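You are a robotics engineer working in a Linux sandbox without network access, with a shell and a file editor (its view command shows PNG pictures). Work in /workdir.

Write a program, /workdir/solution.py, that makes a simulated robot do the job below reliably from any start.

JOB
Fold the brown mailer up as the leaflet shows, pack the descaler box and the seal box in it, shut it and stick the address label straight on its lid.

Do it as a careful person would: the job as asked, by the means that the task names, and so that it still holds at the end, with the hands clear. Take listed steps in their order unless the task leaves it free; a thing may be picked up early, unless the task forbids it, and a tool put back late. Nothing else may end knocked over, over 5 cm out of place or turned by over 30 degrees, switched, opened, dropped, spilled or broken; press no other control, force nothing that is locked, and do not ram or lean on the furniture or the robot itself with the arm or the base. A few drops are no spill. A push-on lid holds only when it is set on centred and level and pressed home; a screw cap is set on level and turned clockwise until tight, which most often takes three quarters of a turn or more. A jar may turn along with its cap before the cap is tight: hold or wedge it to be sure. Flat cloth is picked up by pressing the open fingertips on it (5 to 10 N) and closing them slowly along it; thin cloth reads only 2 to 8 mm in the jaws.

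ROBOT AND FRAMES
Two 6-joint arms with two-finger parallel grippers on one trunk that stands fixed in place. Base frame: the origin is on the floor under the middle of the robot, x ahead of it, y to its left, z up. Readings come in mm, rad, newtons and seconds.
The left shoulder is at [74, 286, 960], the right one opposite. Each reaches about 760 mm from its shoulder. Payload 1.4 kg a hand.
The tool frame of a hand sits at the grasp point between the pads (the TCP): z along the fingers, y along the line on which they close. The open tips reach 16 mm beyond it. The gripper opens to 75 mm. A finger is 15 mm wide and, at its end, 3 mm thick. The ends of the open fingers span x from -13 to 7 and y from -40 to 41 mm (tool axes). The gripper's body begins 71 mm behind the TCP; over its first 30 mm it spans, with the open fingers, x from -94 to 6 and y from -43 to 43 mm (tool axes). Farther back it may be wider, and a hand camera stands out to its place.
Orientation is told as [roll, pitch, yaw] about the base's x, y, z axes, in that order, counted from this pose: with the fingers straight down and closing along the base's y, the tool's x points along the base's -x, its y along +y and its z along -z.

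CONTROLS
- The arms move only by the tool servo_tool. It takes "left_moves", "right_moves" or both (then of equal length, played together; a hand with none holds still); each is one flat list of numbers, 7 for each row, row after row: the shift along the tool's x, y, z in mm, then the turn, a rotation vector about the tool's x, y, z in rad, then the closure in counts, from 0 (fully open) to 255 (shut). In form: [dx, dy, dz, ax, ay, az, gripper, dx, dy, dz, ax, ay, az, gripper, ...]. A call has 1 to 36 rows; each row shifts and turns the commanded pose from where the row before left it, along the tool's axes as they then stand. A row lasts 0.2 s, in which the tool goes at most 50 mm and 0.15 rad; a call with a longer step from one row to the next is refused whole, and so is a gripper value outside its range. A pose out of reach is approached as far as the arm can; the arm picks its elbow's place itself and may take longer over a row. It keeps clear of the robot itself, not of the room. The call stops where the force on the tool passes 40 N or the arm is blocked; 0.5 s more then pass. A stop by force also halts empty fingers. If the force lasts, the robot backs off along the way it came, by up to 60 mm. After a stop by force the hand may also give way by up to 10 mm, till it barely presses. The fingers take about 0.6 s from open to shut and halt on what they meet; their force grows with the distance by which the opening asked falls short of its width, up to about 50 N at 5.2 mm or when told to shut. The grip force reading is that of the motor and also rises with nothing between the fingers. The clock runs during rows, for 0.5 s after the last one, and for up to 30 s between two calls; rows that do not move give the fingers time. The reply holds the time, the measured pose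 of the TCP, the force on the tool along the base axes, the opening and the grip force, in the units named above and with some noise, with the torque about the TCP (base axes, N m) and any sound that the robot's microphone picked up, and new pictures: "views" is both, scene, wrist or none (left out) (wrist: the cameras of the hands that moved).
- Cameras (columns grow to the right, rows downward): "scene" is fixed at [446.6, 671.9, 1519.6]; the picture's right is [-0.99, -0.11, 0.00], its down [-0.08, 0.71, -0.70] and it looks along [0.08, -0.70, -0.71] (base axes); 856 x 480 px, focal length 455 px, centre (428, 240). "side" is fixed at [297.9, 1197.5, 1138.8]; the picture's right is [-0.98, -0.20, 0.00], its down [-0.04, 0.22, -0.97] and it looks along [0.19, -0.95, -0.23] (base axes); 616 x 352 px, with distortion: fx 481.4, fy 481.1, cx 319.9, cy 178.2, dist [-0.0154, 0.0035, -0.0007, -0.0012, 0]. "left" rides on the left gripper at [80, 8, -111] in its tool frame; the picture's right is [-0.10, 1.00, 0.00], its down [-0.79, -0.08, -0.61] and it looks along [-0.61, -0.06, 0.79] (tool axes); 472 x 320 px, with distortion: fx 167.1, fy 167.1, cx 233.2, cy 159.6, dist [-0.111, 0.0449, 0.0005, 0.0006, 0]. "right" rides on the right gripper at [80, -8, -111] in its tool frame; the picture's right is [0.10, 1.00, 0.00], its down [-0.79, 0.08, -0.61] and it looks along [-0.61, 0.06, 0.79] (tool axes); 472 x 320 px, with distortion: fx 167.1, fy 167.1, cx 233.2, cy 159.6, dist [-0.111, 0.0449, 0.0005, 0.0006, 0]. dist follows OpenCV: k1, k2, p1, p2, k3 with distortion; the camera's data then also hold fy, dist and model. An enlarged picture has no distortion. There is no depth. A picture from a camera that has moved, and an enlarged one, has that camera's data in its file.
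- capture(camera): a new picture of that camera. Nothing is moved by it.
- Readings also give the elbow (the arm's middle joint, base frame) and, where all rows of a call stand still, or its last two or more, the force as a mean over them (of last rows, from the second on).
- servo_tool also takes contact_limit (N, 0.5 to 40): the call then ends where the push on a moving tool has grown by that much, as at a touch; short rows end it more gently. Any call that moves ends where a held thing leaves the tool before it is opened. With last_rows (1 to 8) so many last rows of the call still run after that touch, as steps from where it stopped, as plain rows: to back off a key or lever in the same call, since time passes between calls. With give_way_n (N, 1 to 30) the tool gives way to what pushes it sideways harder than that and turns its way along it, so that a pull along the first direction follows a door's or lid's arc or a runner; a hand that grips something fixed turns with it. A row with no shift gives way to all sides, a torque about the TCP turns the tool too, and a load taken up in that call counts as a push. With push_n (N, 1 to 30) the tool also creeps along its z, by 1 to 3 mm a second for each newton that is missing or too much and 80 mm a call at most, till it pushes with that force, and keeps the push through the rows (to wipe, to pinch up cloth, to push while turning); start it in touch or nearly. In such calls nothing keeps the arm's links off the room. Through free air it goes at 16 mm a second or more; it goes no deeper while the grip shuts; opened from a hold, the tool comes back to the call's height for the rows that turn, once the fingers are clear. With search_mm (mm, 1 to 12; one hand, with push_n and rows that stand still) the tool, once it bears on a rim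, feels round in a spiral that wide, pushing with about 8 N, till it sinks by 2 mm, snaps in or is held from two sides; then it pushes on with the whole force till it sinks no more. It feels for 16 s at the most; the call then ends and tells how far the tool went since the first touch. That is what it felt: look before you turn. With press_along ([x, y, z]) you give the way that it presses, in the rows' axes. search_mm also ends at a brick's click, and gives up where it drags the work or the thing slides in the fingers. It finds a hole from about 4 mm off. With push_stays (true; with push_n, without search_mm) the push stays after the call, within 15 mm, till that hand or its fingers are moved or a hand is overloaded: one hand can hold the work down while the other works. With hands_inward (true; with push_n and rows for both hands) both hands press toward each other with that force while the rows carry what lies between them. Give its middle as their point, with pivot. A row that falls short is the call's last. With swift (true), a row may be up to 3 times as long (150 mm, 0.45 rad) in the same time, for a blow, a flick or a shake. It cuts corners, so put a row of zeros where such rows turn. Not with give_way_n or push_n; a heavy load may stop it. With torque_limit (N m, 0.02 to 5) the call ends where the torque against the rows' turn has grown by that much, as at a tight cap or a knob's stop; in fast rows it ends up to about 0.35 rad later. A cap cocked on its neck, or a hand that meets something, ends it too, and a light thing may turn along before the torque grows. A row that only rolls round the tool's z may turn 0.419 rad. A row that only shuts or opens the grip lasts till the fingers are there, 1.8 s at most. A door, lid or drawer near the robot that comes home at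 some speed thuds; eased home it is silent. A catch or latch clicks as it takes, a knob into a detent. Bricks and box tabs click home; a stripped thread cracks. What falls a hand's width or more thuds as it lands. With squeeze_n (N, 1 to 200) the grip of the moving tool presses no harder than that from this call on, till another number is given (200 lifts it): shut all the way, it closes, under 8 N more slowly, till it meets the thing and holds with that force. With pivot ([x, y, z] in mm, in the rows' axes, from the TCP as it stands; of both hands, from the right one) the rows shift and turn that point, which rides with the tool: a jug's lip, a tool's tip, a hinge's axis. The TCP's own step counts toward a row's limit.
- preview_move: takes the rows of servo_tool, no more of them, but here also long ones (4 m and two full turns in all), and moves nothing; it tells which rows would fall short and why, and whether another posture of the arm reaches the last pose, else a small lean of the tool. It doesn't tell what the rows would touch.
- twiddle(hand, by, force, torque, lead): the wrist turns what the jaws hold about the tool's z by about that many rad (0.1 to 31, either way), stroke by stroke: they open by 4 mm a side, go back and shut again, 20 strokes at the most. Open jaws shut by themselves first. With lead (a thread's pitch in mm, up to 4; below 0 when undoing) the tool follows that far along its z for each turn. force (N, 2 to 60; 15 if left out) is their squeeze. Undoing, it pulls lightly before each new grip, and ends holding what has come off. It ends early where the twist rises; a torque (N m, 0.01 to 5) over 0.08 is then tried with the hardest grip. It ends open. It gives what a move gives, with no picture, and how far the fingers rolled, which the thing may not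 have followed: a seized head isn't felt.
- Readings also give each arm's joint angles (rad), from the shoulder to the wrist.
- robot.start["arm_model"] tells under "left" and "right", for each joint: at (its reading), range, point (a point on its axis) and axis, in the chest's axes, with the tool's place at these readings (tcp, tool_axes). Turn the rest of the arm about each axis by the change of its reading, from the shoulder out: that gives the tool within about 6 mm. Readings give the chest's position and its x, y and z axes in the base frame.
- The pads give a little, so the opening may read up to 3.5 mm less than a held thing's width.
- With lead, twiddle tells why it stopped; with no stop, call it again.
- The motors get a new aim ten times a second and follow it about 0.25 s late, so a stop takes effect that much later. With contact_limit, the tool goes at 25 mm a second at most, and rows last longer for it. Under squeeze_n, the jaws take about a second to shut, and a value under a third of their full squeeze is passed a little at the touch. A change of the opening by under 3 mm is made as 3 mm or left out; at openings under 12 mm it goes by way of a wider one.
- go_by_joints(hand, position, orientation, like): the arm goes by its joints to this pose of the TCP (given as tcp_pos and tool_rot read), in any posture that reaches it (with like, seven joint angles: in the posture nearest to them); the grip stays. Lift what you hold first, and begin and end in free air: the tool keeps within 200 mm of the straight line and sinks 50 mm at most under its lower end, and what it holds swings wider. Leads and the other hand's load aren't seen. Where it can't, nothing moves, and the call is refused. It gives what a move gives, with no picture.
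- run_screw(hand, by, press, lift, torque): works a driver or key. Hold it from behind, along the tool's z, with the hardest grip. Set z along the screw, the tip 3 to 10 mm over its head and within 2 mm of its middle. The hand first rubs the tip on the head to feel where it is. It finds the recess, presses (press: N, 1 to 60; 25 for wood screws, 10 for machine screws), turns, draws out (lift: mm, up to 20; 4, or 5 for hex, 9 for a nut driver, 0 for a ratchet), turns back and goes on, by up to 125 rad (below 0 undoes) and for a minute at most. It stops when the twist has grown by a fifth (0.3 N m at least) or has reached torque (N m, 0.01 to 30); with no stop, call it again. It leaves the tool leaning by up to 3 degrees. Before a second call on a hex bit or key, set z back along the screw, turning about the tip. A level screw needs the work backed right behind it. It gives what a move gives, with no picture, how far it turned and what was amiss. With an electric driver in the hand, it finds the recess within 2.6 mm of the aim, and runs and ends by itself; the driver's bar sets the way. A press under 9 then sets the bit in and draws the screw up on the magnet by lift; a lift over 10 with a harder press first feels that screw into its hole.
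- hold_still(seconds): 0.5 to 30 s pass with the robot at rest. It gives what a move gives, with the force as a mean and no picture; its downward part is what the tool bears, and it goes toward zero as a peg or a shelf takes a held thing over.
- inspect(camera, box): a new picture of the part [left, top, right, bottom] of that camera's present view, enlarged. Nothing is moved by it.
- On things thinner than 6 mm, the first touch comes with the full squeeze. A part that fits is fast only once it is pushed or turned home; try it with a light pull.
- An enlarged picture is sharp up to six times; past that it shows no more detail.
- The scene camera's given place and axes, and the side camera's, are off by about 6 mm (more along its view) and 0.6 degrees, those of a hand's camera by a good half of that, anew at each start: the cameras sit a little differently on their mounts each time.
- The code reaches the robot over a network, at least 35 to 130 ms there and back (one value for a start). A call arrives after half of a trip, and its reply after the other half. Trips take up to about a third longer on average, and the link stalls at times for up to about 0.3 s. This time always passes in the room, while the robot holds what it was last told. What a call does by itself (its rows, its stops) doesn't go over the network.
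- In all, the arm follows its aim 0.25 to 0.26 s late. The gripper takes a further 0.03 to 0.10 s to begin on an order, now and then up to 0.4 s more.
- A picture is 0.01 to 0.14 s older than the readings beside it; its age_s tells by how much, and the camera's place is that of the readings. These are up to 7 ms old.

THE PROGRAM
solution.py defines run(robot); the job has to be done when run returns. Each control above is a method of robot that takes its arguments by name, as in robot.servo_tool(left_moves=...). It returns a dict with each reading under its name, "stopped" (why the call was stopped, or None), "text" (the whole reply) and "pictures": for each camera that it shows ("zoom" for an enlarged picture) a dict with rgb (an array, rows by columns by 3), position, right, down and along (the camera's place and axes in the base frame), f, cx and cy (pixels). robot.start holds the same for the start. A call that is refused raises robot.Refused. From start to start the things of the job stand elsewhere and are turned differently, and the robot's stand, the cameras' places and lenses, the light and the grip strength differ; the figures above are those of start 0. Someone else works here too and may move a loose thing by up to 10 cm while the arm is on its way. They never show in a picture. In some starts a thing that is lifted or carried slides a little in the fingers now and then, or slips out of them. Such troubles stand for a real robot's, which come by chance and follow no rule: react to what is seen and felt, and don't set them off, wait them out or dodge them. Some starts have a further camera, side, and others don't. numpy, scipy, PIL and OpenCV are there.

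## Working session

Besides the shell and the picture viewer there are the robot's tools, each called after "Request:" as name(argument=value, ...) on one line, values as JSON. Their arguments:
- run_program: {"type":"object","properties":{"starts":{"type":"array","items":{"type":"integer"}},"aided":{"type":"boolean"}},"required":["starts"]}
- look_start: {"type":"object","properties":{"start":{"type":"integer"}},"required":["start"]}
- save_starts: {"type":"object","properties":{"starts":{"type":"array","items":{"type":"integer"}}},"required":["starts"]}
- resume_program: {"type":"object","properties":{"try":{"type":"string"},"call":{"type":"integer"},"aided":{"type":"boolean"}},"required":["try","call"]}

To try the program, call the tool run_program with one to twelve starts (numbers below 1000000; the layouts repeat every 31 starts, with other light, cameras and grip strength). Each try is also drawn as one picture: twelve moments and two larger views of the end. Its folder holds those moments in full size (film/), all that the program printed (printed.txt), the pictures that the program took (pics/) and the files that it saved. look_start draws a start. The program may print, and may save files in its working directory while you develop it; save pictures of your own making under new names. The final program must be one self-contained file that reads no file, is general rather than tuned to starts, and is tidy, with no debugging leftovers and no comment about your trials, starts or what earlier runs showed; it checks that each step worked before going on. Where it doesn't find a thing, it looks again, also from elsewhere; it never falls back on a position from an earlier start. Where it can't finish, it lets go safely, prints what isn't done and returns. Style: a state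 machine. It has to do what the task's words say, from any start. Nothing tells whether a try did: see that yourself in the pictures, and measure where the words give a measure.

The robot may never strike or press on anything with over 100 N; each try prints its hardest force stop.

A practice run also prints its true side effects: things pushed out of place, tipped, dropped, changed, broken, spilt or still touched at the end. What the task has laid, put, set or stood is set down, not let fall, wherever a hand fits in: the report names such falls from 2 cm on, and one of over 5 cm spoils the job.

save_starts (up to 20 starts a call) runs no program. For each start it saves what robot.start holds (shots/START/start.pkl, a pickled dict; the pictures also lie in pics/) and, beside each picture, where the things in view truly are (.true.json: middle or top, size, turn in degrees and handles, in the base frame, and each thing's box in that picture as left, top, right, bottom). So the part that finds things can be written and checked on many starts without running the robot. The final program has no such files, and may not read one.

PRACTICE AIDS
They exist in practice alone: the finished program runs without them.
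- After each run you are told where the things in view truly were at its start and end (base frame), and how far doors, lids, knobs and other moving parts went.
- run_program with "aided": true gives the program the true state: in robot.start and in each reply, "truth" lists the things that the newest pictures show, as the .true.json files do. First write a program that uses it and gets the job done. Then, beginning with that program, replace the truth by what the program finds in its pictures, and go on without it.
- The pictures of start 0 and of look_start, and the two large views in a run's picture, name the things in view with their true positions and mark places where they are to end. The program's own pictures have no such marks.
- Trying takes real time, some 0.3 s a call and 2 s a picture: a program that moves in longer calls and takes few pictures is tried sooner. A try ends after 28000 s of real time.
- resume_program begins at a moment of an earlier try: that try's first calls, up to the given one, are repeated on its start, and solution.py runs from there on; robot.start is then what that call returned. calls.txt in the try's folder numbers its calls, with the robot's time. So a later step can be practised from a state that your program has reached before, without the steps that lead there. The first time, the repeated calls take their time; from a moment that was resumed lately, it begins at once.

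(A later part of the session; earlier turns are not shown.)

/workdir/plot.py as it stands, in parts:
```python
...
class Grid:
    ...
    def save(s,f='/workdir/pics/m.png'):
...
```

```bash
cd /workdir; ls runs/135_start152 runs/135_start152/film; ls runs/135_start152/pics | tail -60 | tr '\n' ' '; python3 - <<'E'
from PIL import Image,ImageDraw
import glob
ims=[]
for s in (147,148,149,150,151,152,153,155,156,157,158,159):
    f=sorted(glob.glob(f'/workdir/runs/135_start{s}/film/*'))
    f=[x for x in f if x.endswith(('png','jpg'))][-1]
    im=Image.open(f).convert('RGB');w,h=im.size
    im=im.crop((int(w*.25),int(h*.2),int(w*.85),int(h*.85))).resize((420,256));ImageDraw.Draw(im).text((4,4),str(s),fill=(255,255,0));ims.append(im)
m=Image.new('RGB',(420*4,256*3))
for i,im in enumerate(ims): m.paste(im,(420*(i%4),256*(i//4)))
m.save('/workdir/pics/m.png')
E
```

```text
runs/135_start152:
calls.txt
film
film.png
pics
printed.txt
solution.py

runs/135_start152/film:
00_0s.png
01_38s.png
02_107s.png
03_177s.png
04_290s.png
05_456s.png
06_693s.png
07_854s.png
08_1063s.png
09_1310s.png
10_1619s.png
11_1955s.png
920_right.json 920_right.png 925_zoom.json 925_zoom.png 928_left.json 928_left.png 929_zoom.json 929_zoom.png 930_left.json 930_left.png 931_zoom.json 931_zoom.png 932_left.json 932_left.png 936_right.json 936_right.png 939_right.json 939_right.png 943_right.json 943_right.png 946_right.json 946_right.png 949_right.json 949_right.png 952_right.json 952_right.png 955_right.json 955_right.png 958_right.json 958_right.png 961_right.json 961_right.png 964_right.json 964_right.png 967_right.json 967_right.png 970_right.json 970_right.png 973_right.json 973_right.png 976_right.json 976_right.png 982_zoom.json 982_zoom.png 985_left.json 985_left.png 986_zoom.json 986_zoom.png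 987_left.json 987_left.png 988_zoom.json 988_zoom.png 989_left.json 989_left.png 993_right.json 993_right.png 996_right.json 996_right.png 999_right.json 999_right.png 
```

View /workdir/pics/m.png

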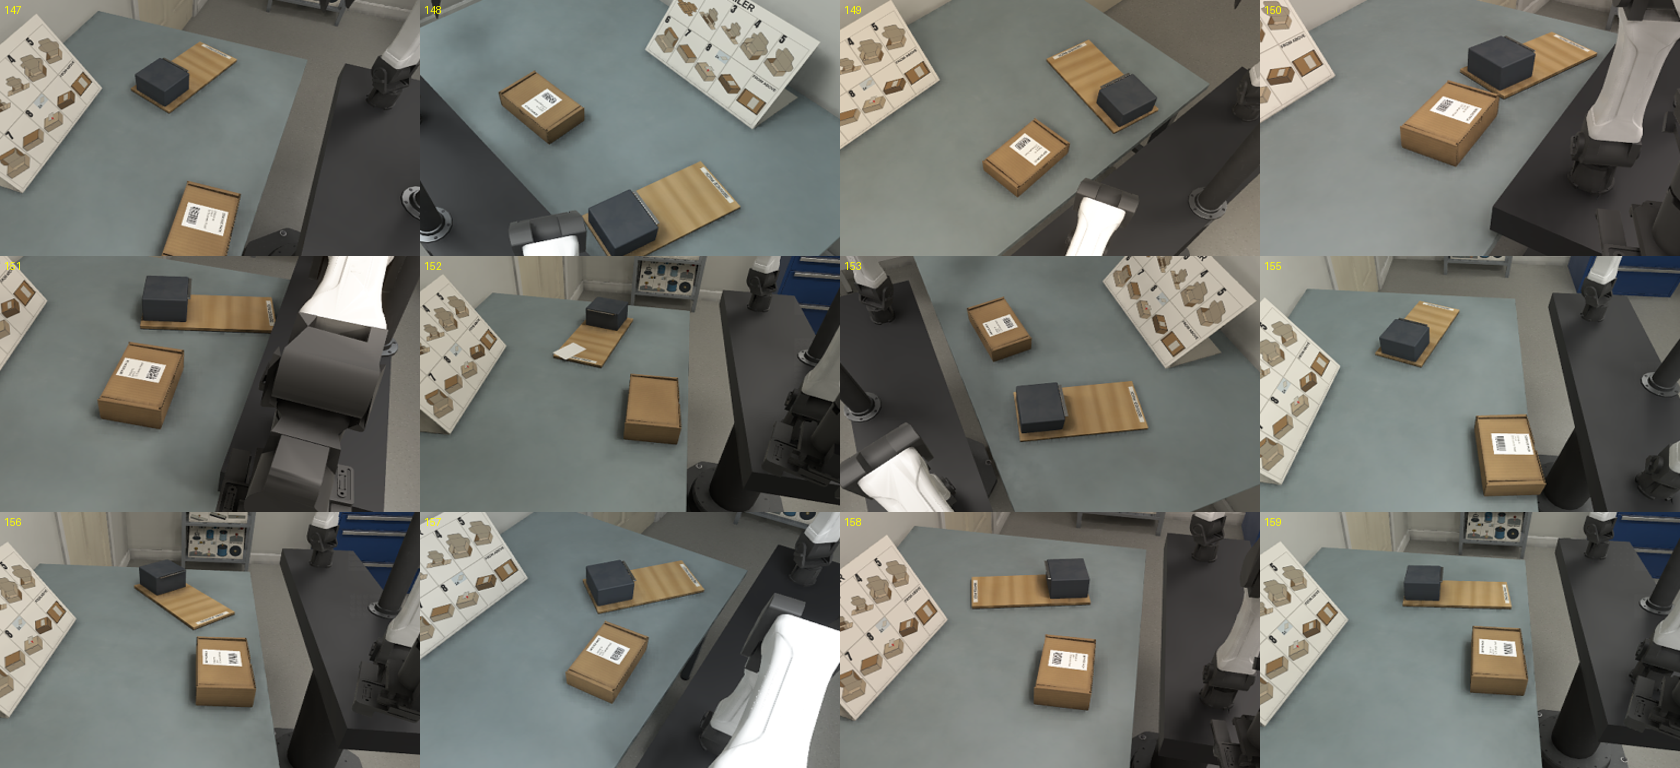

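View /workdir/runs/135_start152/film.png

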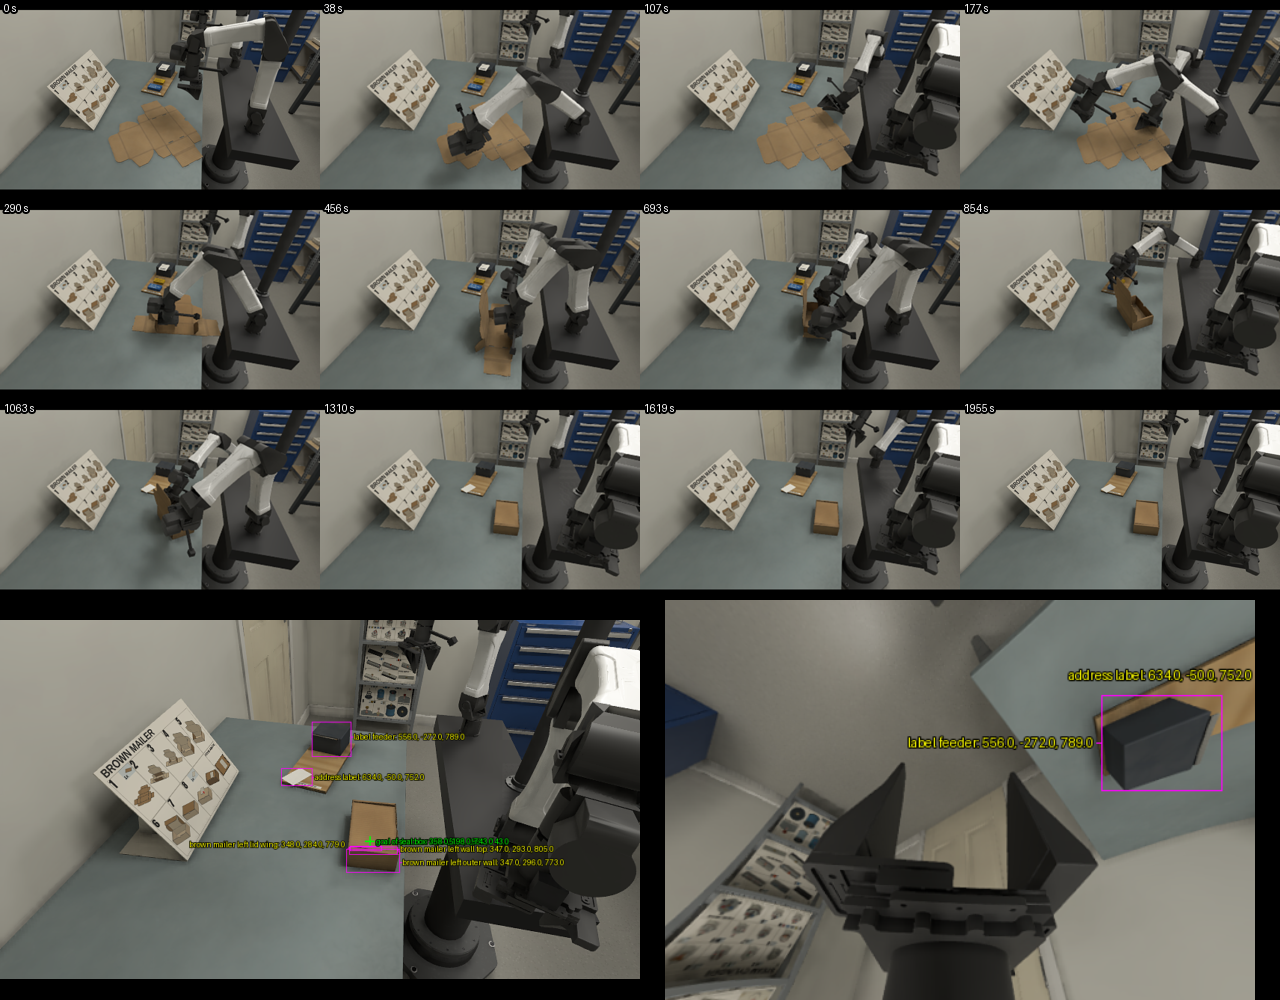

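```bash
cd /workdir && sed -n '/def find_label/,$p' src/packing.py
```

```text
    def find_label(self):
        """Finds the label, tells its ends apart by the barcode, and notes where the feeder and the board under it stand."""
        label, camera = self.find(LABEL, FEEDER_OUTLINE)
        barcode = np.mgrid[-18:19:2, -33:-18:2, :1].reshape(3, -1).T
        place = min((label.place, label.place.moved(0, 0, 180)),
                    key=lambda place: sample(camera.image.min(2), camera.project(place(barcode))).mean())
        self.seen[LABEL.name] = label.at(place)
        self.fixtures = [Block("feeder", (120, 118, 75), place=place.within(0, 38)),
                         Block("board", (160, 340, 12), place=place.within(0, -68, BOARD_TOP - FEEDER_TOP))]

    def as_block(self):
        return Block("mailer", (200, 126, WALL + CARD), place=self.mailer.place.within(0, 0, WALL + CARD))

    def grasping(self, carton, way, gap, rise=0.0):
        """The goal with the fingers astride a carton; the way tells toward which end they lean and how far,
        how far they roll, and how far short of its middle they take it."""
        end, lean, roll, short = way
        place = carton.place.within(0, 0, -carton.size[2], end)
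        return Goal(place(2 - short, 0, 2 + rise), place.axes @ about(X, roll) @ leaning(lean, 0, -X), gap, TIP_CORNER)

    def play_beside(self, carton, way, blocks):
        """How much wider than a carton the fingers can open and still pass what stands beside it."""
        return 2 * (finger_room(self.grasping(carton, way, carton.size[1]), blocks) - 3)

    def best_grasp(self, carton, blocks):
        """The room that the best way of taking a carton leaves, and that way."""
        def merit(way):
            room = min(self.room("right", [self.grasping(carton, way, carton.size[1] + MOST_PLAY, rise)], blocks, slack=slack)
                       for rise, slack in ((0, 4), (25, 7), (55, 12), (110, 17)))
            room = min(room, self.play_beside(carton, way, blocks) - LEAST_PLAY, 12)
            return room - abs(way[1] - PACKING_LEAN) / 4 - abs(way[2]) / 5 - way[3] / 5, way

        return max(merit((end, lean, roll, short)) for end in (0, 180) for roll in (0, -6, 6, -11, 11)
                   for lean, short in ((32, 0), (38, 0), (44, 0), (27, 18), (32, 15), (38, 12)))

    def nudging(self, carton, spot, way, blocks):
        """The goals by which the shut fingertips push a carton a little by a spot of its side, or None where they have no room."""
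        spot, way, best = carton.place(spot + (5 - carton.size[2]) * Z), carton.place.axes @ way, (0, None)
        for lean in (0, 15, 30, 42, 52):
            for axes in (about(Z, bearing) @ leaning(lean, 0, vec(*polar(facing), 0))
                         for bearing in range(0, 360 if lean else 90, 20) for facing in (0, 90, 180, 270)):
                fingers = SHUT_FINGERS @ axes.T
                lowest = fingers[:, 2].min()
                lead = (fingers[fingers[:, 2] < lowest + carton.size[2] - 5] @ way).max()
                start = Goal(spot - (lead + 9) * way - lowest * Z, axes, at=np.zeros(3))
                end = start.shifted((9 + NUDGE) * way)
                if min(finger_room(goal, blocks) for goal in (start, start.toward(end, 0.5), end)) < 3:
                    continue
                path = [start.shifted(60 * unit(Z - axes[:, 2])), start.shifted(26 * Z), start, end, end.shifted(26 * Z - 8 * way)]
                best = max(best, (min(10, self.room("right", path[::-1], blocks)), path), key=lambda pair: pair[0])
                if best[0] == 10:
                    return path
        return best[1]

    def nudges(self, carton, blocks):
        """The pushes that leave a carton clear of other things, away from the table's edge and on the same level:
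        where it then lies, the spot that is pushed, and which way."""
        for way, aside in ((way, aside) for way in (X, -X, Y, -Y) for aside in (0, -0.65, 0.65)):
            spot = (aside * np.cross(Z, way) - way) * carton.size / 2
            lever = np.cross(Z, spot)
            spin = NUDGE * (lever @ way) / (carton.size[:2] @ carton.size[:2] / 4 + lever @ lever)
            there = carton.at(carton.place.within(*(NUDGE * way - spin * lever), np.degrees(spin)))
            rims = np.c_[np.vstack(there.lines(6)[4:8]) + 4 * Z, np.zeros(24)]
            if (min(block.gaps(rims).min() for block in blocks) > 2
                    and there.place.origin[0] > min(TABLE_IS_SURE, carton.place.origin[0] - 10)
                    and all(self.top_of(carton, there.place(22 * axis)) == there.place.origin[2] for axis in (X, -X, Y, -Y))):
                yield there, spot, way

    def plan_nudge(self, carton, blocks, room):
        """The first of the fewest pushes that bring a carton to where it can be taken with room to spare, or at least with more."""
        places, best = [(carton, None)], (max(room + 3, LEAST_ROOM), None)
        for _ in range(5):
            choices = sorted(((self.best_grasp(there, blocks)[0], here, first, there, spot, way)
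                              for here, first in places for there, spot, way in self.nudges(here, blocks)), key=lambda choice: -choice[0])
            places = []
            for room, here, first, there, spot, way in choices:
                new = all(np.linalg.norm(there.place(40 * X) - other.place(40 * X)) > 8 for other, _ in places)
                path = len(places) < 6 and new and self.nudging(here, spot, way, blocks)
                if path:
                    places.append((there, first or path))
                    best = max(best, (room, first or path), key=lambda pair: pair[0])
                if best[0] > 2:
                    return best[1]
        return best[1]

    def nudge(self, path):
        hands, (above, over, start, end, clear) = self.hands, path
        self.swing("right", above)
        hands.move(right=over)
        hands.settle("right", within=2)
        hands.move(speed=60, right=start)
        hands.settle("right", within=2, tries=2)
        hands.move(speed=40, right=end.but(force=unit(end.point - start.point)))
        hands.settle("right", within=3, tries=2)
        self.show("nudged", "right")
        hands.move(speed=80, right=[clear, clear.shifted(above.point - over.point)])

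    def pick(self, carton, way, play):
        """Takes a carton and lifts it, unless a last look shows that it has been moved."""
        hands, gap = self.hands, carton.size[1] + play
        self.swing("right", self.grasping(carton, way, gap, 110))
        hands.move(right=self.grasping(carton, way, gap, 45))
        hands.settle("right", within=2)
        view = self.eyes.hand_view("right")
        seen, share = fit_thing([view], carton, {}, 4)
        self.note(f"   before {share:.2f}", seen, view)
        if share < 0.4 or np.linalg.norm(seen.place.origin - carton.place.origin) > 12:
            return hands.move(right=self.grasping(carton, way, gap, 110))
        goal = self.grasping(seen, way, gap)
        hands.move(speed=100, right=goal.shifted(22 * Z))
        hands.settle("right", within=1.5)
        hands.move(speed=60, right=goal)
        hands.settle("right", within=1.5, tries=2)
        self.show("astride", "right")
        if hands["right"].point(TIP_CORNER)[2] - goal.point[2] > 7:
            hands.move(speed=100, right=goal.shifted(45 * Z))
            raise Trouble(f"the fingers did not get down beside the {carton.name}")
        self.close_on("right", goal, carton.size[1] - 6, PACKING_SQUEEZE)
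        self.show("closed", "right")
        grip = Goal(*hands["right"].pose(), 0, np.zeros(3))
        ends = seen.place(np.outer((-1, 0, 1), X) * (seen.size[0] / 2 - 18) - 4 * Z)
        hands["right"].load = np.c_[(ends - grip.position) @ grip.axes, np.full(3, 24)]
        self.taken_at["right"], self.in_hand = goal, (carton, way)
        hands.move(speed=100, right=goal.shifted(110 * Z, gap=0))

    def put(self):
        """Lowers the carton that is in hand into the mailer, brings it up against the back wall and sets it down."""
        hands, (carton, (_, lean, _, short)) = self.hands, self.in_hand

        def setting_down():
            spot = PACKING_PLACES[carton.name], HALF_DEPTH + 2 - carton.size[0] / 2
            there = carton.at(self.mailer.place.within(*spot, CARD + carton.size[2], 90))
            return there, self.grasping(there, (0, lean, 0, short), 0), self.mailer.place.axes[:, 1]

        there, goal, back = setting_down()
        self.swing("right", goal.shifted(110 * Z - 75 * back))
        self.look({"lid": 5})
        there, goal, back = setting_down()
        hands.move(speed=100, right=[goal.shifted(85 * Z - 40 * back), goal.shifted(74 * Z - 19 * back)])
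        hands.settle("right", within=1.5)
        self.show("over", "right")
        hands.move(speed=60, right=goal.shifted(28 * Z - 15 * back))
        hands.settle("right", within=1.5, tries=2)
        hands.move(speed=40, right=[goal.shifted(14 * Z - 12 * back), goal.shifted(12 * Z + 2 * back)])
        hands.settle("right", within=2, tries=2)
        self.show("back", "right")
        hands.move(speed=40, dwell=1, right=goal.but(force=-3 * Z))
        self.show("down", "right")
        if hands["right"].point(TIP_CORNER)[2] - goal.point[2] > 10:
            raise Trouble(f"the {carton.name} did not come down on the mailer's floor")
        hands["right"].unload()
        self.seen[carton.name], goal = there, goal.but(gap=carton.size[1] + 7)
        hands.move(dwell=2, right=goal)
        hands.move(speed=100, right=[goal.shifted(30 * Z - 5 * back), goal.shifted(75 * Z - 40 * back), goal.shifted(110 * Z - 85 * back)])

    def tidy(self, carton):
        """Notes a carton in the mailer as packed if it leaves room for the flap and the wings, and else takes it up again."""
        corners = self.mailer.place.local(carton.place(np.c_[carton.outline, np.zeros(4)]))
        askew = wrap(carton.place.yaw - self.mailer.place.yaw - 90)
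        self.note(f"in box u {abs(corners[:, 0]).max():.0f} v {corners[:, 1].min():.0f} askew {askew:.0f}")
        if corners[:, 1].min() > 9 - HALF_DEPTH and abs(corners[:, 0]).max() < WING_HINGE - 6:
            self.packed.add(carton.name)
        elif abs(wrap(askew, 180)) < 25:
            self.pick(carton, (180 * (abs(askew) > 90), 32, 0, -4), LEAST_PLAY)
        else:
            raise Trouble(f"the {carton.name} lies askew in the mailer")
        return True

    def fetch(self, carton):
        """Checks a carton that is seen in the mailer; any other it takes, or pushes to where it can be taken.
        Tells whether any of that could be done."""
        carton, _ = self.find(carton)
        if self.over_floor(carton.place.origin):
            self.look({"lid": 5})
            return self.tidy(carton)
        others = [self.find(other)[0] for other in (DESCALER, SEALS) if other.name not in (carton.name, *self.packed)]
        blocks = [*self.fixtures, self.as_block(), self.seen[LABEL.name], *others]
        room, way = self.best_grasp(carton, blocks)
        self.note(f"grasp {room:.0f} {way}")
        path = room < 0 and self.plan_nudge(carton, blocks, room)
        if path:
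            self.nudge(path)
        elif room > LEAST_ROOM:
            self.pick(carton, way, np.clip(self.play_beside(carton, way, blocks), LEAST_PLAY, MOST_PLAY))
        return bool(path) or room > LEAST_ROOM

    def put_back(self):
        """What a hand still carries is set down where it was taken."""
        for side, goal in self.taken_at.items():
            if self.hands[side].loaded:
                self.swing(side, goal.shifted(110 * Z, gap=0))
                self.hands.move(speed=60, dwell=1, **{side: goal.but(gap=0)})
                self.hands[side].unload()
                self.let_go(side, goal.gap)
                self.park(side)

    def holding_label(self, place, way, gap=0.0, along=-28.0, rise=0.0):
        """The goal with the label's free end between the pads. The way tells how far that end is bent up and twisted,
        how far askew the fingers point, and where their flat side faces."""
        bend, twist, askew, flat = way
        forward, aside = polar(askew)
        axes = rotation(np.radians([-bend, np.sign(askew) * twist, 0])) @ tool_axes(vec(aside, forward, 0), flat * vec(-forward, aside, 0))
        return Goal(place(-8 * aside, along, rise), place.axes @ axes, gap, TIP + 7 * np.sign(flat * askew) * X)

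    def peeling(self, place, way):
        """The goals by which the open fingers come to the label, and those by which they then peel it off."""
        grip = self.holding_label(place, way, 30 + way[1] / 2)
        back = -30 * grip.axes[:, 2]
        return ([grip.shifted(1.3 * back + 80 * Z), grip.shifted(1.3 * back), grip],
                [self.holding_label(place, way, 0, along, rise) for along, rise in ((-26, 12), (-20, 28), (-8, 50), (2, 80), (2, 110))])

    def laying(self, place, way):
        """The goals by which the label's far end is laid on the lid, and those by which the fingers then leave it."""
        rise = 0.45 * way[0] + 0.2 * way[1]
        goals = [self.holding_label(place, way, 0, along, rise + more)
                 for along, more in ((-8, 80), (-8, 55), (-8, 36), (-15, 12), (-19, 0))]
        opened = goals[-1].shifted(4 * Z, gap=12 + way[1] / 4)
        away = -45 * opened.axes[:, 2]
        return goals, [opened, opened.shifted(away), opened.shifted(away + 50 * Z)]

    def label_spot(self, turn):
        return self.mailer.place.within(12, 1, WALL + CARD / 2, turn)

    def plan_label(self, label):
        """Which hand takes the label in which way, and in which way and turn it lays it."""
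        def taking(side, way):
            room = self.room(side, sum(self.peeling(label.place, way), []), self.fixtures)
            return min(12, room) - abs(way[0] - 20) / 8 - way[1] / 6, way

        def laying(side, way, turn):
            room = self.room(side, sum(self.laying(self.label_spot(turn), way), []), [self.as_block(), *self.fixtures])
            return min(12, room) - abs(way[0] - 30) / 8 - way[1] / 6, way, turn

        plans = []
        for side, askew, flat in product(SIGN, range(-90, 91, 10), (-1, 1)):
            if flat * askew < -30:
                continue
            twists = (0, 12, 24, 36) if abs(askew) > 30 else (0,)
            taken = max(taking(side, (bend, twist, askew, flat)) for bend, twist in product((5, 20, 35, 50), twists))
            if taken[0] > -20:
                laid = max(laying(side, (bend, twist, askew, flat), turn) for bend, twist, turn in product((22, 30, 40, 50), twists, (0, 180)))
                plans.append((min(taken[0], laid[0]) + (taken[0] + laid[0]) / 10 - abs(askew) / 60, side, taken[1], *laid[1:]))
        if not plans or max(plans)[0] < -12:
            raise Trouble("no hand can both take the label and lay it on the lid")
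        self.note(f"plan {max(plans)}")
        return max(plans)[1:]

    def label_is_on_feeder(self):
        """Whether the scene camera still shows white in the label's place on the dark feeder."""
        place = self.seen[LABEL.name].place
        view = self.eyes.scene_view(place.origin, 90)
        pixels = view.camera.project(place(np.mgrid[-20:21:4, -5:36:4, :1].reshape(3, -1).T))
        pixels = pixels[view.camera.shows(pixels) & (sample(view.hidden, pixels) == 0)]
        white = np.percentile(self.eyes.scene.image.min(2), 99.5)
        self.note(f"feeder {len(pixels)} {sample(view.camera.image.min(2), pixels).sum() / max(1, len(pixels)):.0f} of {white:.0f}")
        return len(pixels) > 20 and sample(view.camera.image.min(2), pixels).mean() > 0.65 * white

    def peel(self):
        """Pinches the label's free end, lifts it off its feeder and brings it over the lid."""
        hands, label = self.hands, self.seen[LABEL.name]
        side, way, *laid = self.plan_label(label)
        self.label_plan = side, *laid
        coming, leaving = self.peeling(label.place, way)
        self.swing(side, coming[0])
        hands.move(speed=100, **{side: coming[1]})
        hands.settle(side, within=1.5)
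        hands.move(speed=50, **{side: coming[2]})
        hands.settle(side, within=1.2)
        self.show("astride", side)
        self.snap(centre=label.place.origin, half=70)
        self.close_on(side, coming[2], -np.inf, 30)
        self.snap(centre=label.place.origin, half=70)
        hands.move(speed=50, **{side: leaving})
        self.snap(centre=label.place.origin + 100 * Z, half=70)
        straight = self.holding_label(label.place, (0, 0, *way[2:]))
        hands[side].load = np.c_[(label.place(np.outer((-15, 5, 20), Y)) - straight.position) @ straight.axes, np.full(3, 32)]
        self.taken_at[side] = coming[2]
        self.swing(side, self.laying(self.label_spot(laid[1]), laid[0])[0][0])

    def hanging_askew(self, side, spot, way):
        """By how many degrees the label that hangs over a spot would come to lie askew, as the other hand's camera sees it."""
        flat, hovering = self.holding_label(spot, (0, 0, *way[2:])), self.laying(spot, way)[0][1]
        place, turn = spot.moved(0, 0, 0), hovering.axes @ flat.axes.T
        place.origin, place.axes = hovering.position + turn @ (spot.origin - flat.position), turn @ spot.axes
        view = self.lookout(OTHER[side], place.origin, 210, facing=place.axes[:, 2] + Z)
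        label, share = fit_thing([view], Sheet(LABEL.name, LABEL.size, place=place), {"rise": 8, "bend": 20, "twist": 16}, 10)
        turn = spot.axes.T @ label.place.axes
        askew = np.degrees(np.arctan2(turn[1, 0] - turn[0, 1], turn[0, 0] + turn[1, 1]))
        self.note(f"   hangs {share:.2f} askew {askew:.1f}", label, view)
        return askew if share > 0.6 else 0.0

    def straighten(self, side, spot, way):
        """Holds the label over a spot and turns it till it hangs straight; gives the goals by which it is then laid."""
        aimed = spot
        for _ in range(3):
            self.hands.move(speed=80, **{side: self.laying(aimed, way)[0][1]})
            self.hands.settle(side, within=1.5)
            askew = self.hanging_askew(side, spot, way)
            self.park(OTHER[side])
            if abs(askew) < 2:
                break
            places = [aimed.within(0, -19, 0, -share * askew).within(0, 19) for share in (1, 0.6, 0.3)]
            aimed = next((place for place in places if all(map(self.hands[side].reaches, sum(self.laying(place, way), [])))), aimed)
        return self.laying(aimed, way)

    def stick(self):
        """The label's far end is laid on the lid and pinned by the other hand; the fingers then slide off its glue."""
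        side, way, turn = self.label_plan
        self.look({"lid": 3})
        hands, other, spot = self.hands, OTHER[side], self.label_spot(turn)
        self.swing(side, self.laying(spot, way)[0][0])
        coming, leaving = self.straighten(side, spot, way)
        self.snap(centre=spot.origin, half=80)
        hands.track(side, coming[2:], speed=30)
        self.show("laid", side)
        self.snap(centre=spot.origin, half=80)
        hands[side].unload()
        things = np.vstack([hands[side].spheres(hands[side].joints_for(goal), goal.gap) for goal in leaving[:2]])

        def merit(lean, axes):
            goal = touching(spot(0, 33, 0), axes, -Z)
            return min(25, self.room(other, [goal, goal.shifted(90 * unit(Z - axes[:, 2]))], self.fixtures, things)) - lean / 10, axes

        _, axes = max((merit(lean, about(Z, bearing) @ leaning(lean, 0, vec(*polar(facing), 0)))
                       for lean, bearing, facing in product((0, 15, 30, 45), range(0, 360, 30), (0, 90, 180, 270))), key=lambda pair: pair[0])
        self.pin(other, spot(0, 33, 0), axes, force=6)
        self.show("pinned", side, other)
        self.snap(centre=spot.origin, half=80)
        hands.move(dwell=3, **{side: leaving[0]})
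        hands.move(speed=30, **{side: leaving[1]})
        self.snap(centre=spot.origin, half=80)
        self.lift_off(other)
        self.park(other)
        hands.move(**{side: leaving[2]})
        self.park(side)

    def label_on_lid(self):
        """Where the label lies on the lid, or None."""
        spot, camera = self.label_spot(self.label_plan[2]), None
        for _ in range(2):
            view = self.lookout("left", spot.origin, 230, camera and camera.position)
            score, label = LABEL.search(view, spot.origin[:2] + vec(-1, 1)[:, None] * 60, spot.origin[2])
            (label, share), camera = fit_thing([view], label, {}, 6), view.camera
            self.note(f"   on lid {score:.2f} {share:.2f} askew {wrap(label.place.yaw - spot.yaw, 180):.1f}", label, view)
            if score > 0.5 and share > 0.4:
                return Frame(*label.place.origin[:2], spot.yaw + wrap(label.place.yaw - spot.yaw, 180), spot.origin[2])

    def dab(self, place):
        """Presses the label on with both fingertips, from its pinned end to the other and from its middle outward."""
        hands, axes = self.hands, place.axes @ leaning(0, 0, Y * np.sign(-place.axes[0, 1]))
        self.swing("left", Goal(place(0, 38, 70), axes, 8))
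        for gap in (8, 30, 50):
            dabs = [Goal(place(0, along, 0), axes, gap) for along in np.linspace(38, -38, 7)]
            hands.move(left=dabs[0].shifted(14 * Z))
            hands.settle("left", within=1.5)
            for goal in dabs:
                pressed, clear = goal.but(force=-8 * Z), goal.shifted(12 * Z)
                hands.move(speed=60, left=[clear, goal.shifted(3 * Z), pressed, pressed, pressed, goal, clear, clear])
            self.show(f"dabbed {gap}", "left")
        self.lift_off("left", 70 * Z)
```

```bash
cd /workdir && awk '$2>770 && $2<1060' runs/135_start152/calls.txt | grep -v servo_tool | awk '{printf "%s:%s:%s ",$1,$2,$4}'; echo; ls runs/135_start152/pics | grep png | awk -F_ '$1>470 && $1<660' | sort -n | tr '\n' ' '; cat mont.py
```

```text
500:779.7:inspect 502:784.9:hold_still 503:785.1:capture 505:794.8:hold_still 506:794.9:capture 508:804.9:hold_still 509:805.0:capture 511:808.6:hold_still 512:808.8:capture 514:812.2:hold_still 515:812.3:capture 517:822.0:hold_still 518:822.2:capture 520:831.9:hold_still 521:832.0:capture 523:841.6:hold_still 524:841.8:capture 529:851.2:capture 541:868.2:inspect 542:868.4:capture 551:887.9:hold_still 552:888.0:capture 553:888.3:inspect 554:888.5:capture 556:894.1:hold_still 557:894.3:capture 569:917.6:go_by_joints 570:918.5:go_by_joints 574:925.2:hold_still 575:925.3:capture 587:954.1:hold_still 588:954.3:capture 592:962.7:capture 600:975.7:inspect 601:975.9:capture 613:995.7:hold_still 614:995.8:capture 615:996.1:inspect 616:996.3:capture 618:1003.1:inspect 649:1048.6:inspect 650:1048.7:capture 651:1048.9:capture 
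489_zoom.png 490_left.png 491_right.png 523_zoom.png 524_left.png 525_right.png 548_zoom.png 551_right.png 554_right.png 557_right.png 560_right.png 564_right.png 567_right.png 570_right.png 573_right.png 578_right.png 591_zoom.png 592_right.png 602_right.png 603_zoom.png 604_right.png 607_right.png 626_right.png 640_right.png 644_right.png 652_zoom.png 653_right.png import sys,glob,cv2,numpy as np,os
# usage: mont.py [run|-] cols scale pattern... ; makes pics/m.png
def last(): return sorted(glob.glob('/workdir/runs/*'))[-1]
run=last() if sys.argv[1]=='-' else sorted(glob.glob('/workdir/runs/%s*'%sys.argv[1]),key=len)[0]
cols=int(sys.argv[2]);sc=float(sys.argv[3]);fs=[]
for p in sys.argv[4:]: fs+=sorted(glob.glob(os.path.join(run,p)))
ims=[]
for f in fs:
    im=cv2.imread(f);im=cv2.resize(im,None,fx=sc,fy=sc,interpolation=cv2.INTER_AREA);cv2.putText(im,os.path.basename(f)[:-4],(3,14),0,.5,(0,255,255),1);ims.append(im)
H=max(i.shape[0] for i in ims);W=max(i.shape[1] for i in ims)
o=np.zeros((H*((len(ims)+cols-1)//cols),W*cols,3),np.uint8)
for k,im in enumerate(ims): o[k//cols*H:k//cols*H+im.shape[0],k%cols*W:k%cols*W+im.shape[1]]=im
cv2.imwrite('/workdir/pics/m.png',o);print(run,len(ims),o.shape)
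```

```bash
cd /workdir && python3 mont.py 135_start152 4 0.8 pics/551_right.png pics/573_right.png pics/578_right.png pics/602_right.png pics/604_right.png pics/607_right.png pics/626_right.png pics/640_right.png pics/644_right.png pics/653_right.png pics/591_zoom.png pics/652_zoom.png; sed -n 523,620p runs/135_start152/calls.txt | awk '{printf "%s:%s:%s ",$1,$2,substr($4,1,4)}'
```

```text
/workdir/runs/135_start152 12 (1152, 2740, 3)
523:841.6:hold 524:841.8:capt 525:847.8:serv 526:849.0:serv 527:850.0:serv 528:851.1:serv 529:851.2:capt 530:852.4:serv 531:853.4:serv 532:854.5:serv 533:855.5:serv 534:856.6:serv 535:857.7:serv 536:858.7:serv 537:859.8:serv 538:863.0:serv 539:864.8:serv 540:868.1:serv 541:868.2:insp 542:868.4:capt 543:871.0:serv 544:872.0:serv 545:873.5:serv 546:875.0:serv 547:877.0:serv 548:878.2:serv 549:880.5:serv 550:886.7:serv 551:887.9:hold 552:888.0:capt 553:888.3:insp 554:888.5:capt 555:893.0:serv 556:894.1:hold 557:894.3:capt 558:904.2:serv 559:905.5:serv 560:906.5:serv 561:907.4:serv 562:908.6:serv 563:909.8:serv 564:911.0:serv 565:912.8:serv 566:914.0:serv 567:915.0:serv 568:916.8:serv 569:917.6:go_b 570:918.5:go_b 571:919.3:serv 572:920.1:serv 573:924.0:serv 574:925.2:hold 575:925.3:capt 576:937.7:serv 577:938.9:serv 578:939.9:serv 579:940.9:serv 580:941.9:serv 581:943.5:serv 582:945.3:serv 583:946.4:serv 584:947.4:serv 585:949.1:serv 586:953.0:serv 587:954.1:hold 588:954.3:capt 589:960.3:serv 590:961.6:serv 591:962.6:serv 592:962.7:capt 593:963.9:serv 594:965.0:serv 595:966.0:serv 596:967.0:serv 597:970.3:serv 598:972.1:serv 599:975.6:serv 600:975.7:insp 601:975.9:capt 602:978.5:serv 603:979.5:serv 604:980.6:serv 605:981.6:serv 606:983.1:serv 607:984.1:serv 608:985.6:serv 609:987.6:serv 610:988.8:serv 611:991.1:serv 612:994.6:serv 613:995.7:hold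 614:995.8:capt 615:996.1:insp 616:996.3:capt 617:1003.0:serv 618:1003.1:insp 619:1007.4:serv 620:1008.4:serv 
```

View /workdir/pics/m.png

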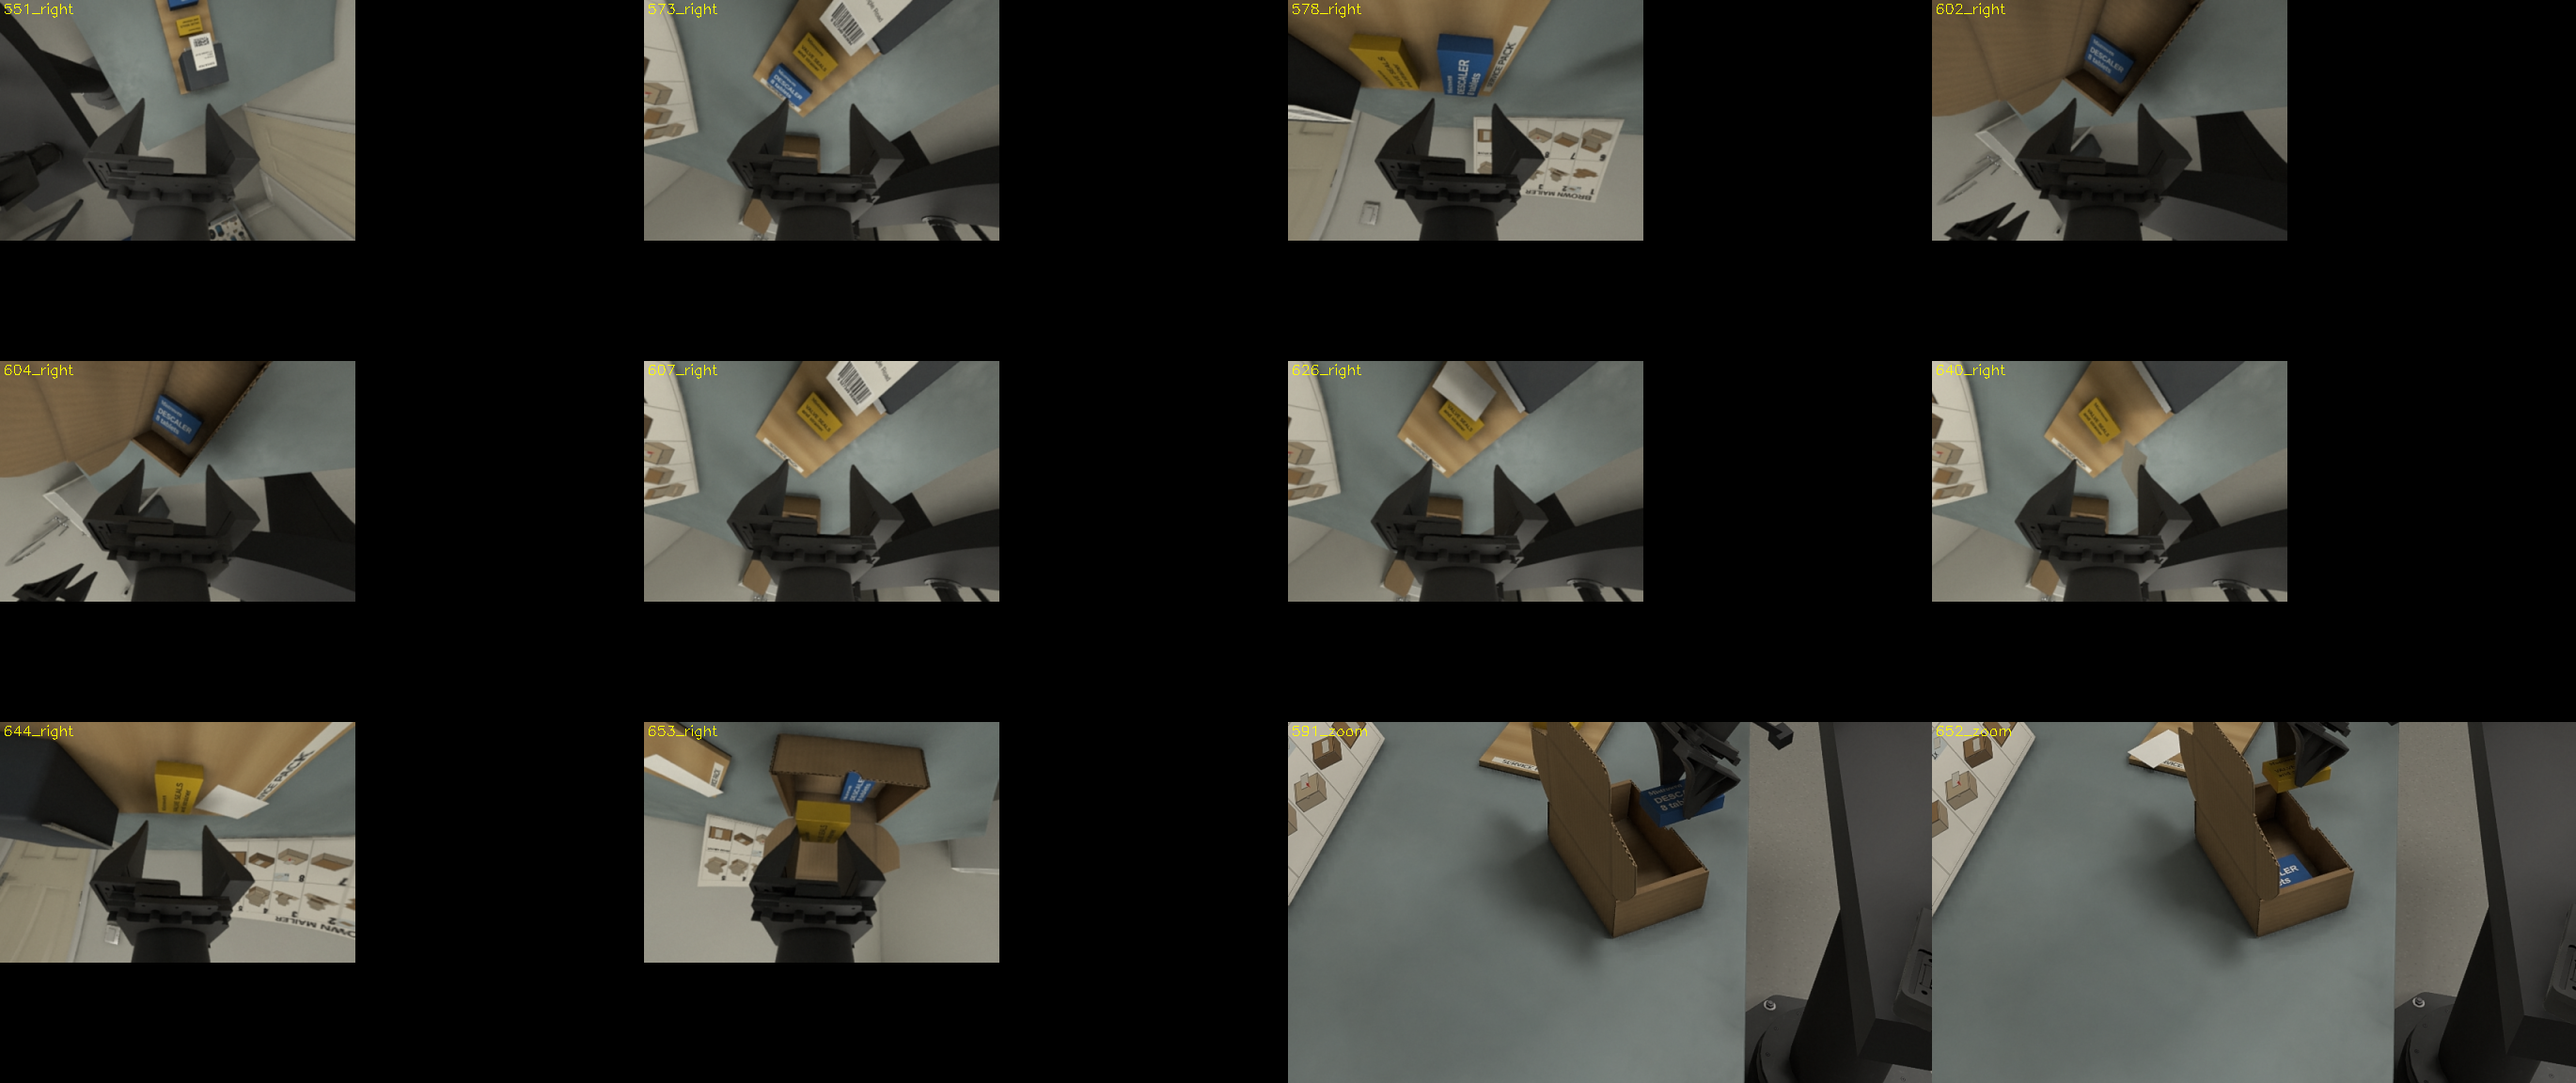

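```bash
cd /workdir && sed -n '1,/def find_label/p' src/packing.py; sed -n '/def room/,/def lookout/p' src/skills.py | head -90; grep -n "class Block" -A48 src/seeing.py
```

```text
from folding import *

# ---------------------------------------------------------------- the cartons and the label
# The label's own axes: y from the end that juts out of its feeder to the other end.

DESCALER = Block("descaler box", (90, 50, 20), Camera.blue)
SEALS = Block("seal box", (75, 46, 18), Camera.yellow)
LABEL = Block("address label", (60, 90, 0), Camera.white)
BOARD_TOP, FEEDER_TOP = TABLE + 12, TABLE + 87
TABLE_IS_SURE = 340.0  # nearer to the robot than this, the table may end
FEEDER_OUTLINE = ((56, -19), (56, 93), (-56, 93), (-56, -19))
SEARCH_SPOTS = ((480, -220), (580, -330), (600, -130), (350, -330), (350, -130), (430, 40))
PACKING_PLACES = {DESCALER.name: -31, SEALS.name: 33}
PACKING_LEAN, PACKING_SQUEEZE, NUDGE, LEAST_ROOM = 38, 12, 28.0, -7.0
LEAST_PLAY, MOST_PLAY = 9.0, 20.0  # how much wider than a carton the fingers open
TIP_CORNER = vec(7, 0, 16)
SHUT_FINGERS = np.array([(x, y * (3 + back / 4), 16 - back) for back in range(0, 30, 2)
                         for x in np.linspace(7, -7 - 0.8 * back, 4) for y in (-1, 1)])


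def finger_room(goal, blocks):
    """How far the backs of the fingers stay from the blocks that stand higher than their tips."""
    points = goal.position + (SHUT_FINGERS + np.sign(SHUT_FINGERS) * Y * goal.gap / 2) @ goal.axes.T
    spheres = np.c_[points, np.zeros(len(points))]
    return min((block.gaps(spheres).min() for block in blocks if block.place.origin[2] > points[:, 2].min()), default=np.inf)


class Packing(Folding):
    def __init__(self, robot):
        super().__init__(robot)
        self.seen, self.taken_at, self.packed, self.in_hand, self.label_plan = {}, {}, set(), None, None

    def over_floor(self, point):
        return (abs(self.mailer.place.local(point)[:2]) < (HALF_WIDTH, HALF_DEPTH)).all()

    def top_of(self, thing, point):
        """How high the label lies, or the top of a carton that stands at a point: in the mailer, on the board or on the table."""
        if thing.name == LABEL.name:
            return FEEDER_TOP
        on_board = self.fixtures[1].gaps(np.array([[*point[:2], TABLE, 0]]))[0] < 5
        return thing.size[2] + (TABLE + CARD if self.over_floor(point) else BOARD_TOP if on_board else TABLE)

    def lay_over(self, guess, view):
        """Fits a thing to a view, along the line of sight to a first guess; gives it and the share of its outline found."""
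        eye, point = view.camera.position, guess.place.origin
        x, y, height = eye + (point - eye) * (self.top_of(guess, point) - eye[2]) / (point[2] - eye[2])
        return fit_thing([view], guess.at(Frame(x, y, guess.place.yaw, height)), {}, 10)

    def measure(self, thing, stand):
        """Measures a thing near where it is thought to be, if need be from a second side; gives it and the camera, or None.
        A carton may have been tipped onto its long side."""
        camera = None
        for _ in range(2):
            view = self.lookout("right", thing.place.origin, 250, camera and camera.position)
            camera, (x, y, height) = view.camera, thing.place.origin
            score, guess = thing.search(view, vec(x, y) + vec(-1, 1)[:, None] * 110, height, stand)
            found, share = self.lay_over(guess, view)
            if share < 0.7 and not stand:
                tipped, more = self.lay_over(guess.on_edge(), view)
                self.note(f"   on edge {more:.2f} against {share:.2f}", tipped)
                if more > share + 0.15:
                    found, share = tipped, more
            self.note(f"   close {score:.2f} {share:.2f}", found, view)
            if score > 0.55 and score + share > 1.2:
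                return found, camera

    def find(self, thing, stand=None):
        """Looks for a carton or the label where it was last seen, and then from one place after another."""
        found = thing.name in self.seen and self.measure(thing.at(self.seen[thing.name].place), stand)
        for spot in SEARCH_SPOTS:
            if found:
                break
            height = FEEDER_TOP if stand else BOARD_TOP + thing.size[2]
            view = self.lookout("right", vec(*spot, height), 370)
            score, guess = thing.search(view, spot + vec(-1, 1)[:, None] * (280, 230), height, stand)
            self.note(f"{thing.name} from {spot}: {score:.2f} {guess.place.origin.round()} {guess.place.yaw:.0f}")
            found = score > 0.45 and self.measure(guess, stand)
        if not found:
            raise Trouble(f"the {thing.name} was not found")
        self.seen[thing.name] = found[0]
        return found

    def find_label(self):
    def room(self, side, goals, blocks=(), things=None, slack=0.0):
        """The least room of an arm in any of the goals: to the robot, table, blocks and spheres,
        and, with some slack if given, to its own limits, at 100 mm a radian."""
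        arm, least = self.hands[side], np.inf
        for goal in goals:
            joints = arm.joints_for(goal)
            miss = np.linalg.norm(arm.goal_at(joints).position - goal.position)
            least = min(least, 100 * min(joint_room(joints) - 0.06, np.sin(joints[4]) - 0.15) - miss + slack)
            if least < -12:
                break
            spheres = arm.spheres(joints, goal.gap)
            thick = spheres[spheres[:, 3] > 11]
            before_leaflet = np.maximum(LEAFLET_FOOT[0] + (thick[:, 2] - TABLE) / 2 - thick[:, 0], LEAFLET_FOOT[1] - thick[:, 1])
            least = min(least, gap_to_trunk(spheres) - 10, (np.minimum(thick[:, 2] - TABLE, before_leaflet) - thick[:, 3]).min(),
                        np.inf if things is None else gap_between(spheres, things) - 10,
                        *(block.gaps(thick).min() for block in blocks))
        return least

    def lookout(self, side, target, distance, unlike=None, facing=Z):
84:class Block:
85-    """A carton or the label: its size, its colour, and where the middle of its top lies."""
86-
87-    def __init__(self, name, size, colour=None, place=None):
88-        self.name, self.size, self.colour, self.place = name, vec(*size), colour, place
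89-        self.outline = np.array([(1, 1), (-1, 1), (-1, -1), (1, -1)]) * self.size[:2] / 2
90-
91-    def at(self, place):
92-        return type(self)(self.name, self.size, self.colour, place)
93-
94-    def on_edge(self):
95-        return Block(self.name, self.size[[0, 2, 1]], self.colour, self.place)
96-
97-    def changed(self, change, names):
98-        return self.at(self.place.moved(*change))
99-
100-    def lines(self, count):
101-        top, share = np.c_[self.outline, np.zeros(4)], np.linspace(0, 1, count, endpoint=False)[:, None]
102-        bottom = top - self.size[2] * Z
103-        ends = [*zip(top, np.roll(top, -1, 0)), *zip(bottom, np.roll(bottom, -1, 0)), *zip(top, bottom)]
104-        return [self.place(a + (b - a) * share) for a, b in ends[:12 if self.size[2] else 4]]
105-
106-    def edges(self):
107-        lines = [line[2:-1:1 if k < 8 else 3] for k, line in enumerate(self.lines(20))]
108-        return np.vstack(lines), np.vstack([np.tile(unit(line[1] - line[0]), (len(line), 1)) for line in lines])
109-
110-    def faces(self, finely=False):
111-        top = np.vstack(self.lines(4)[:4])
112-        return [top - depth * self.place.axes[:, 2] for depth in np.linspace(0, self.size[2], 1 + int(self.size[2] / 2))]
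113-
114-    def gaps(self, spheres):
115-        beyond = abs(self.place.local(spheres[:, :3]) + self.size[2] / 2 * Z) - self.size / 2
116-        return np.linalg.norm(np.maximum(beyond, 0), axis=1) + np.minimum(beyond.max(1), 0) - spheres[:, 3]
117-
118-    def looks(self, view):
119-        tint = self.colour(view.camera)
120-        return np.clip(tint, 0, 1), tint, view.hidden
121-
122-    def search(self, view, region, height, stand=None):
123-        """How well this thing matches at best in a view, and the thing in that place; it may lie on a dark stand of a given outline."""
124-        likeness, _, hidden = self.looks(view)
125-        against = 1 - likeness if stand is None else view.camera.black()
126-        score, place = match_shape(view.camera, np.float32((likeness - against) / 2 * (hidden == 0)), [self.outline],
127-                                   12 if stand is None else stand, height, region, 3.0, range(-180, 0 if stand is None else 180, 6))
128-        return score, self.at(place)
129-
130-
131-class Sheet(Block):
132-    """The label in hand: it may turn and tilt about the spot by which it is held, and hang in the hand's shadow."""
```

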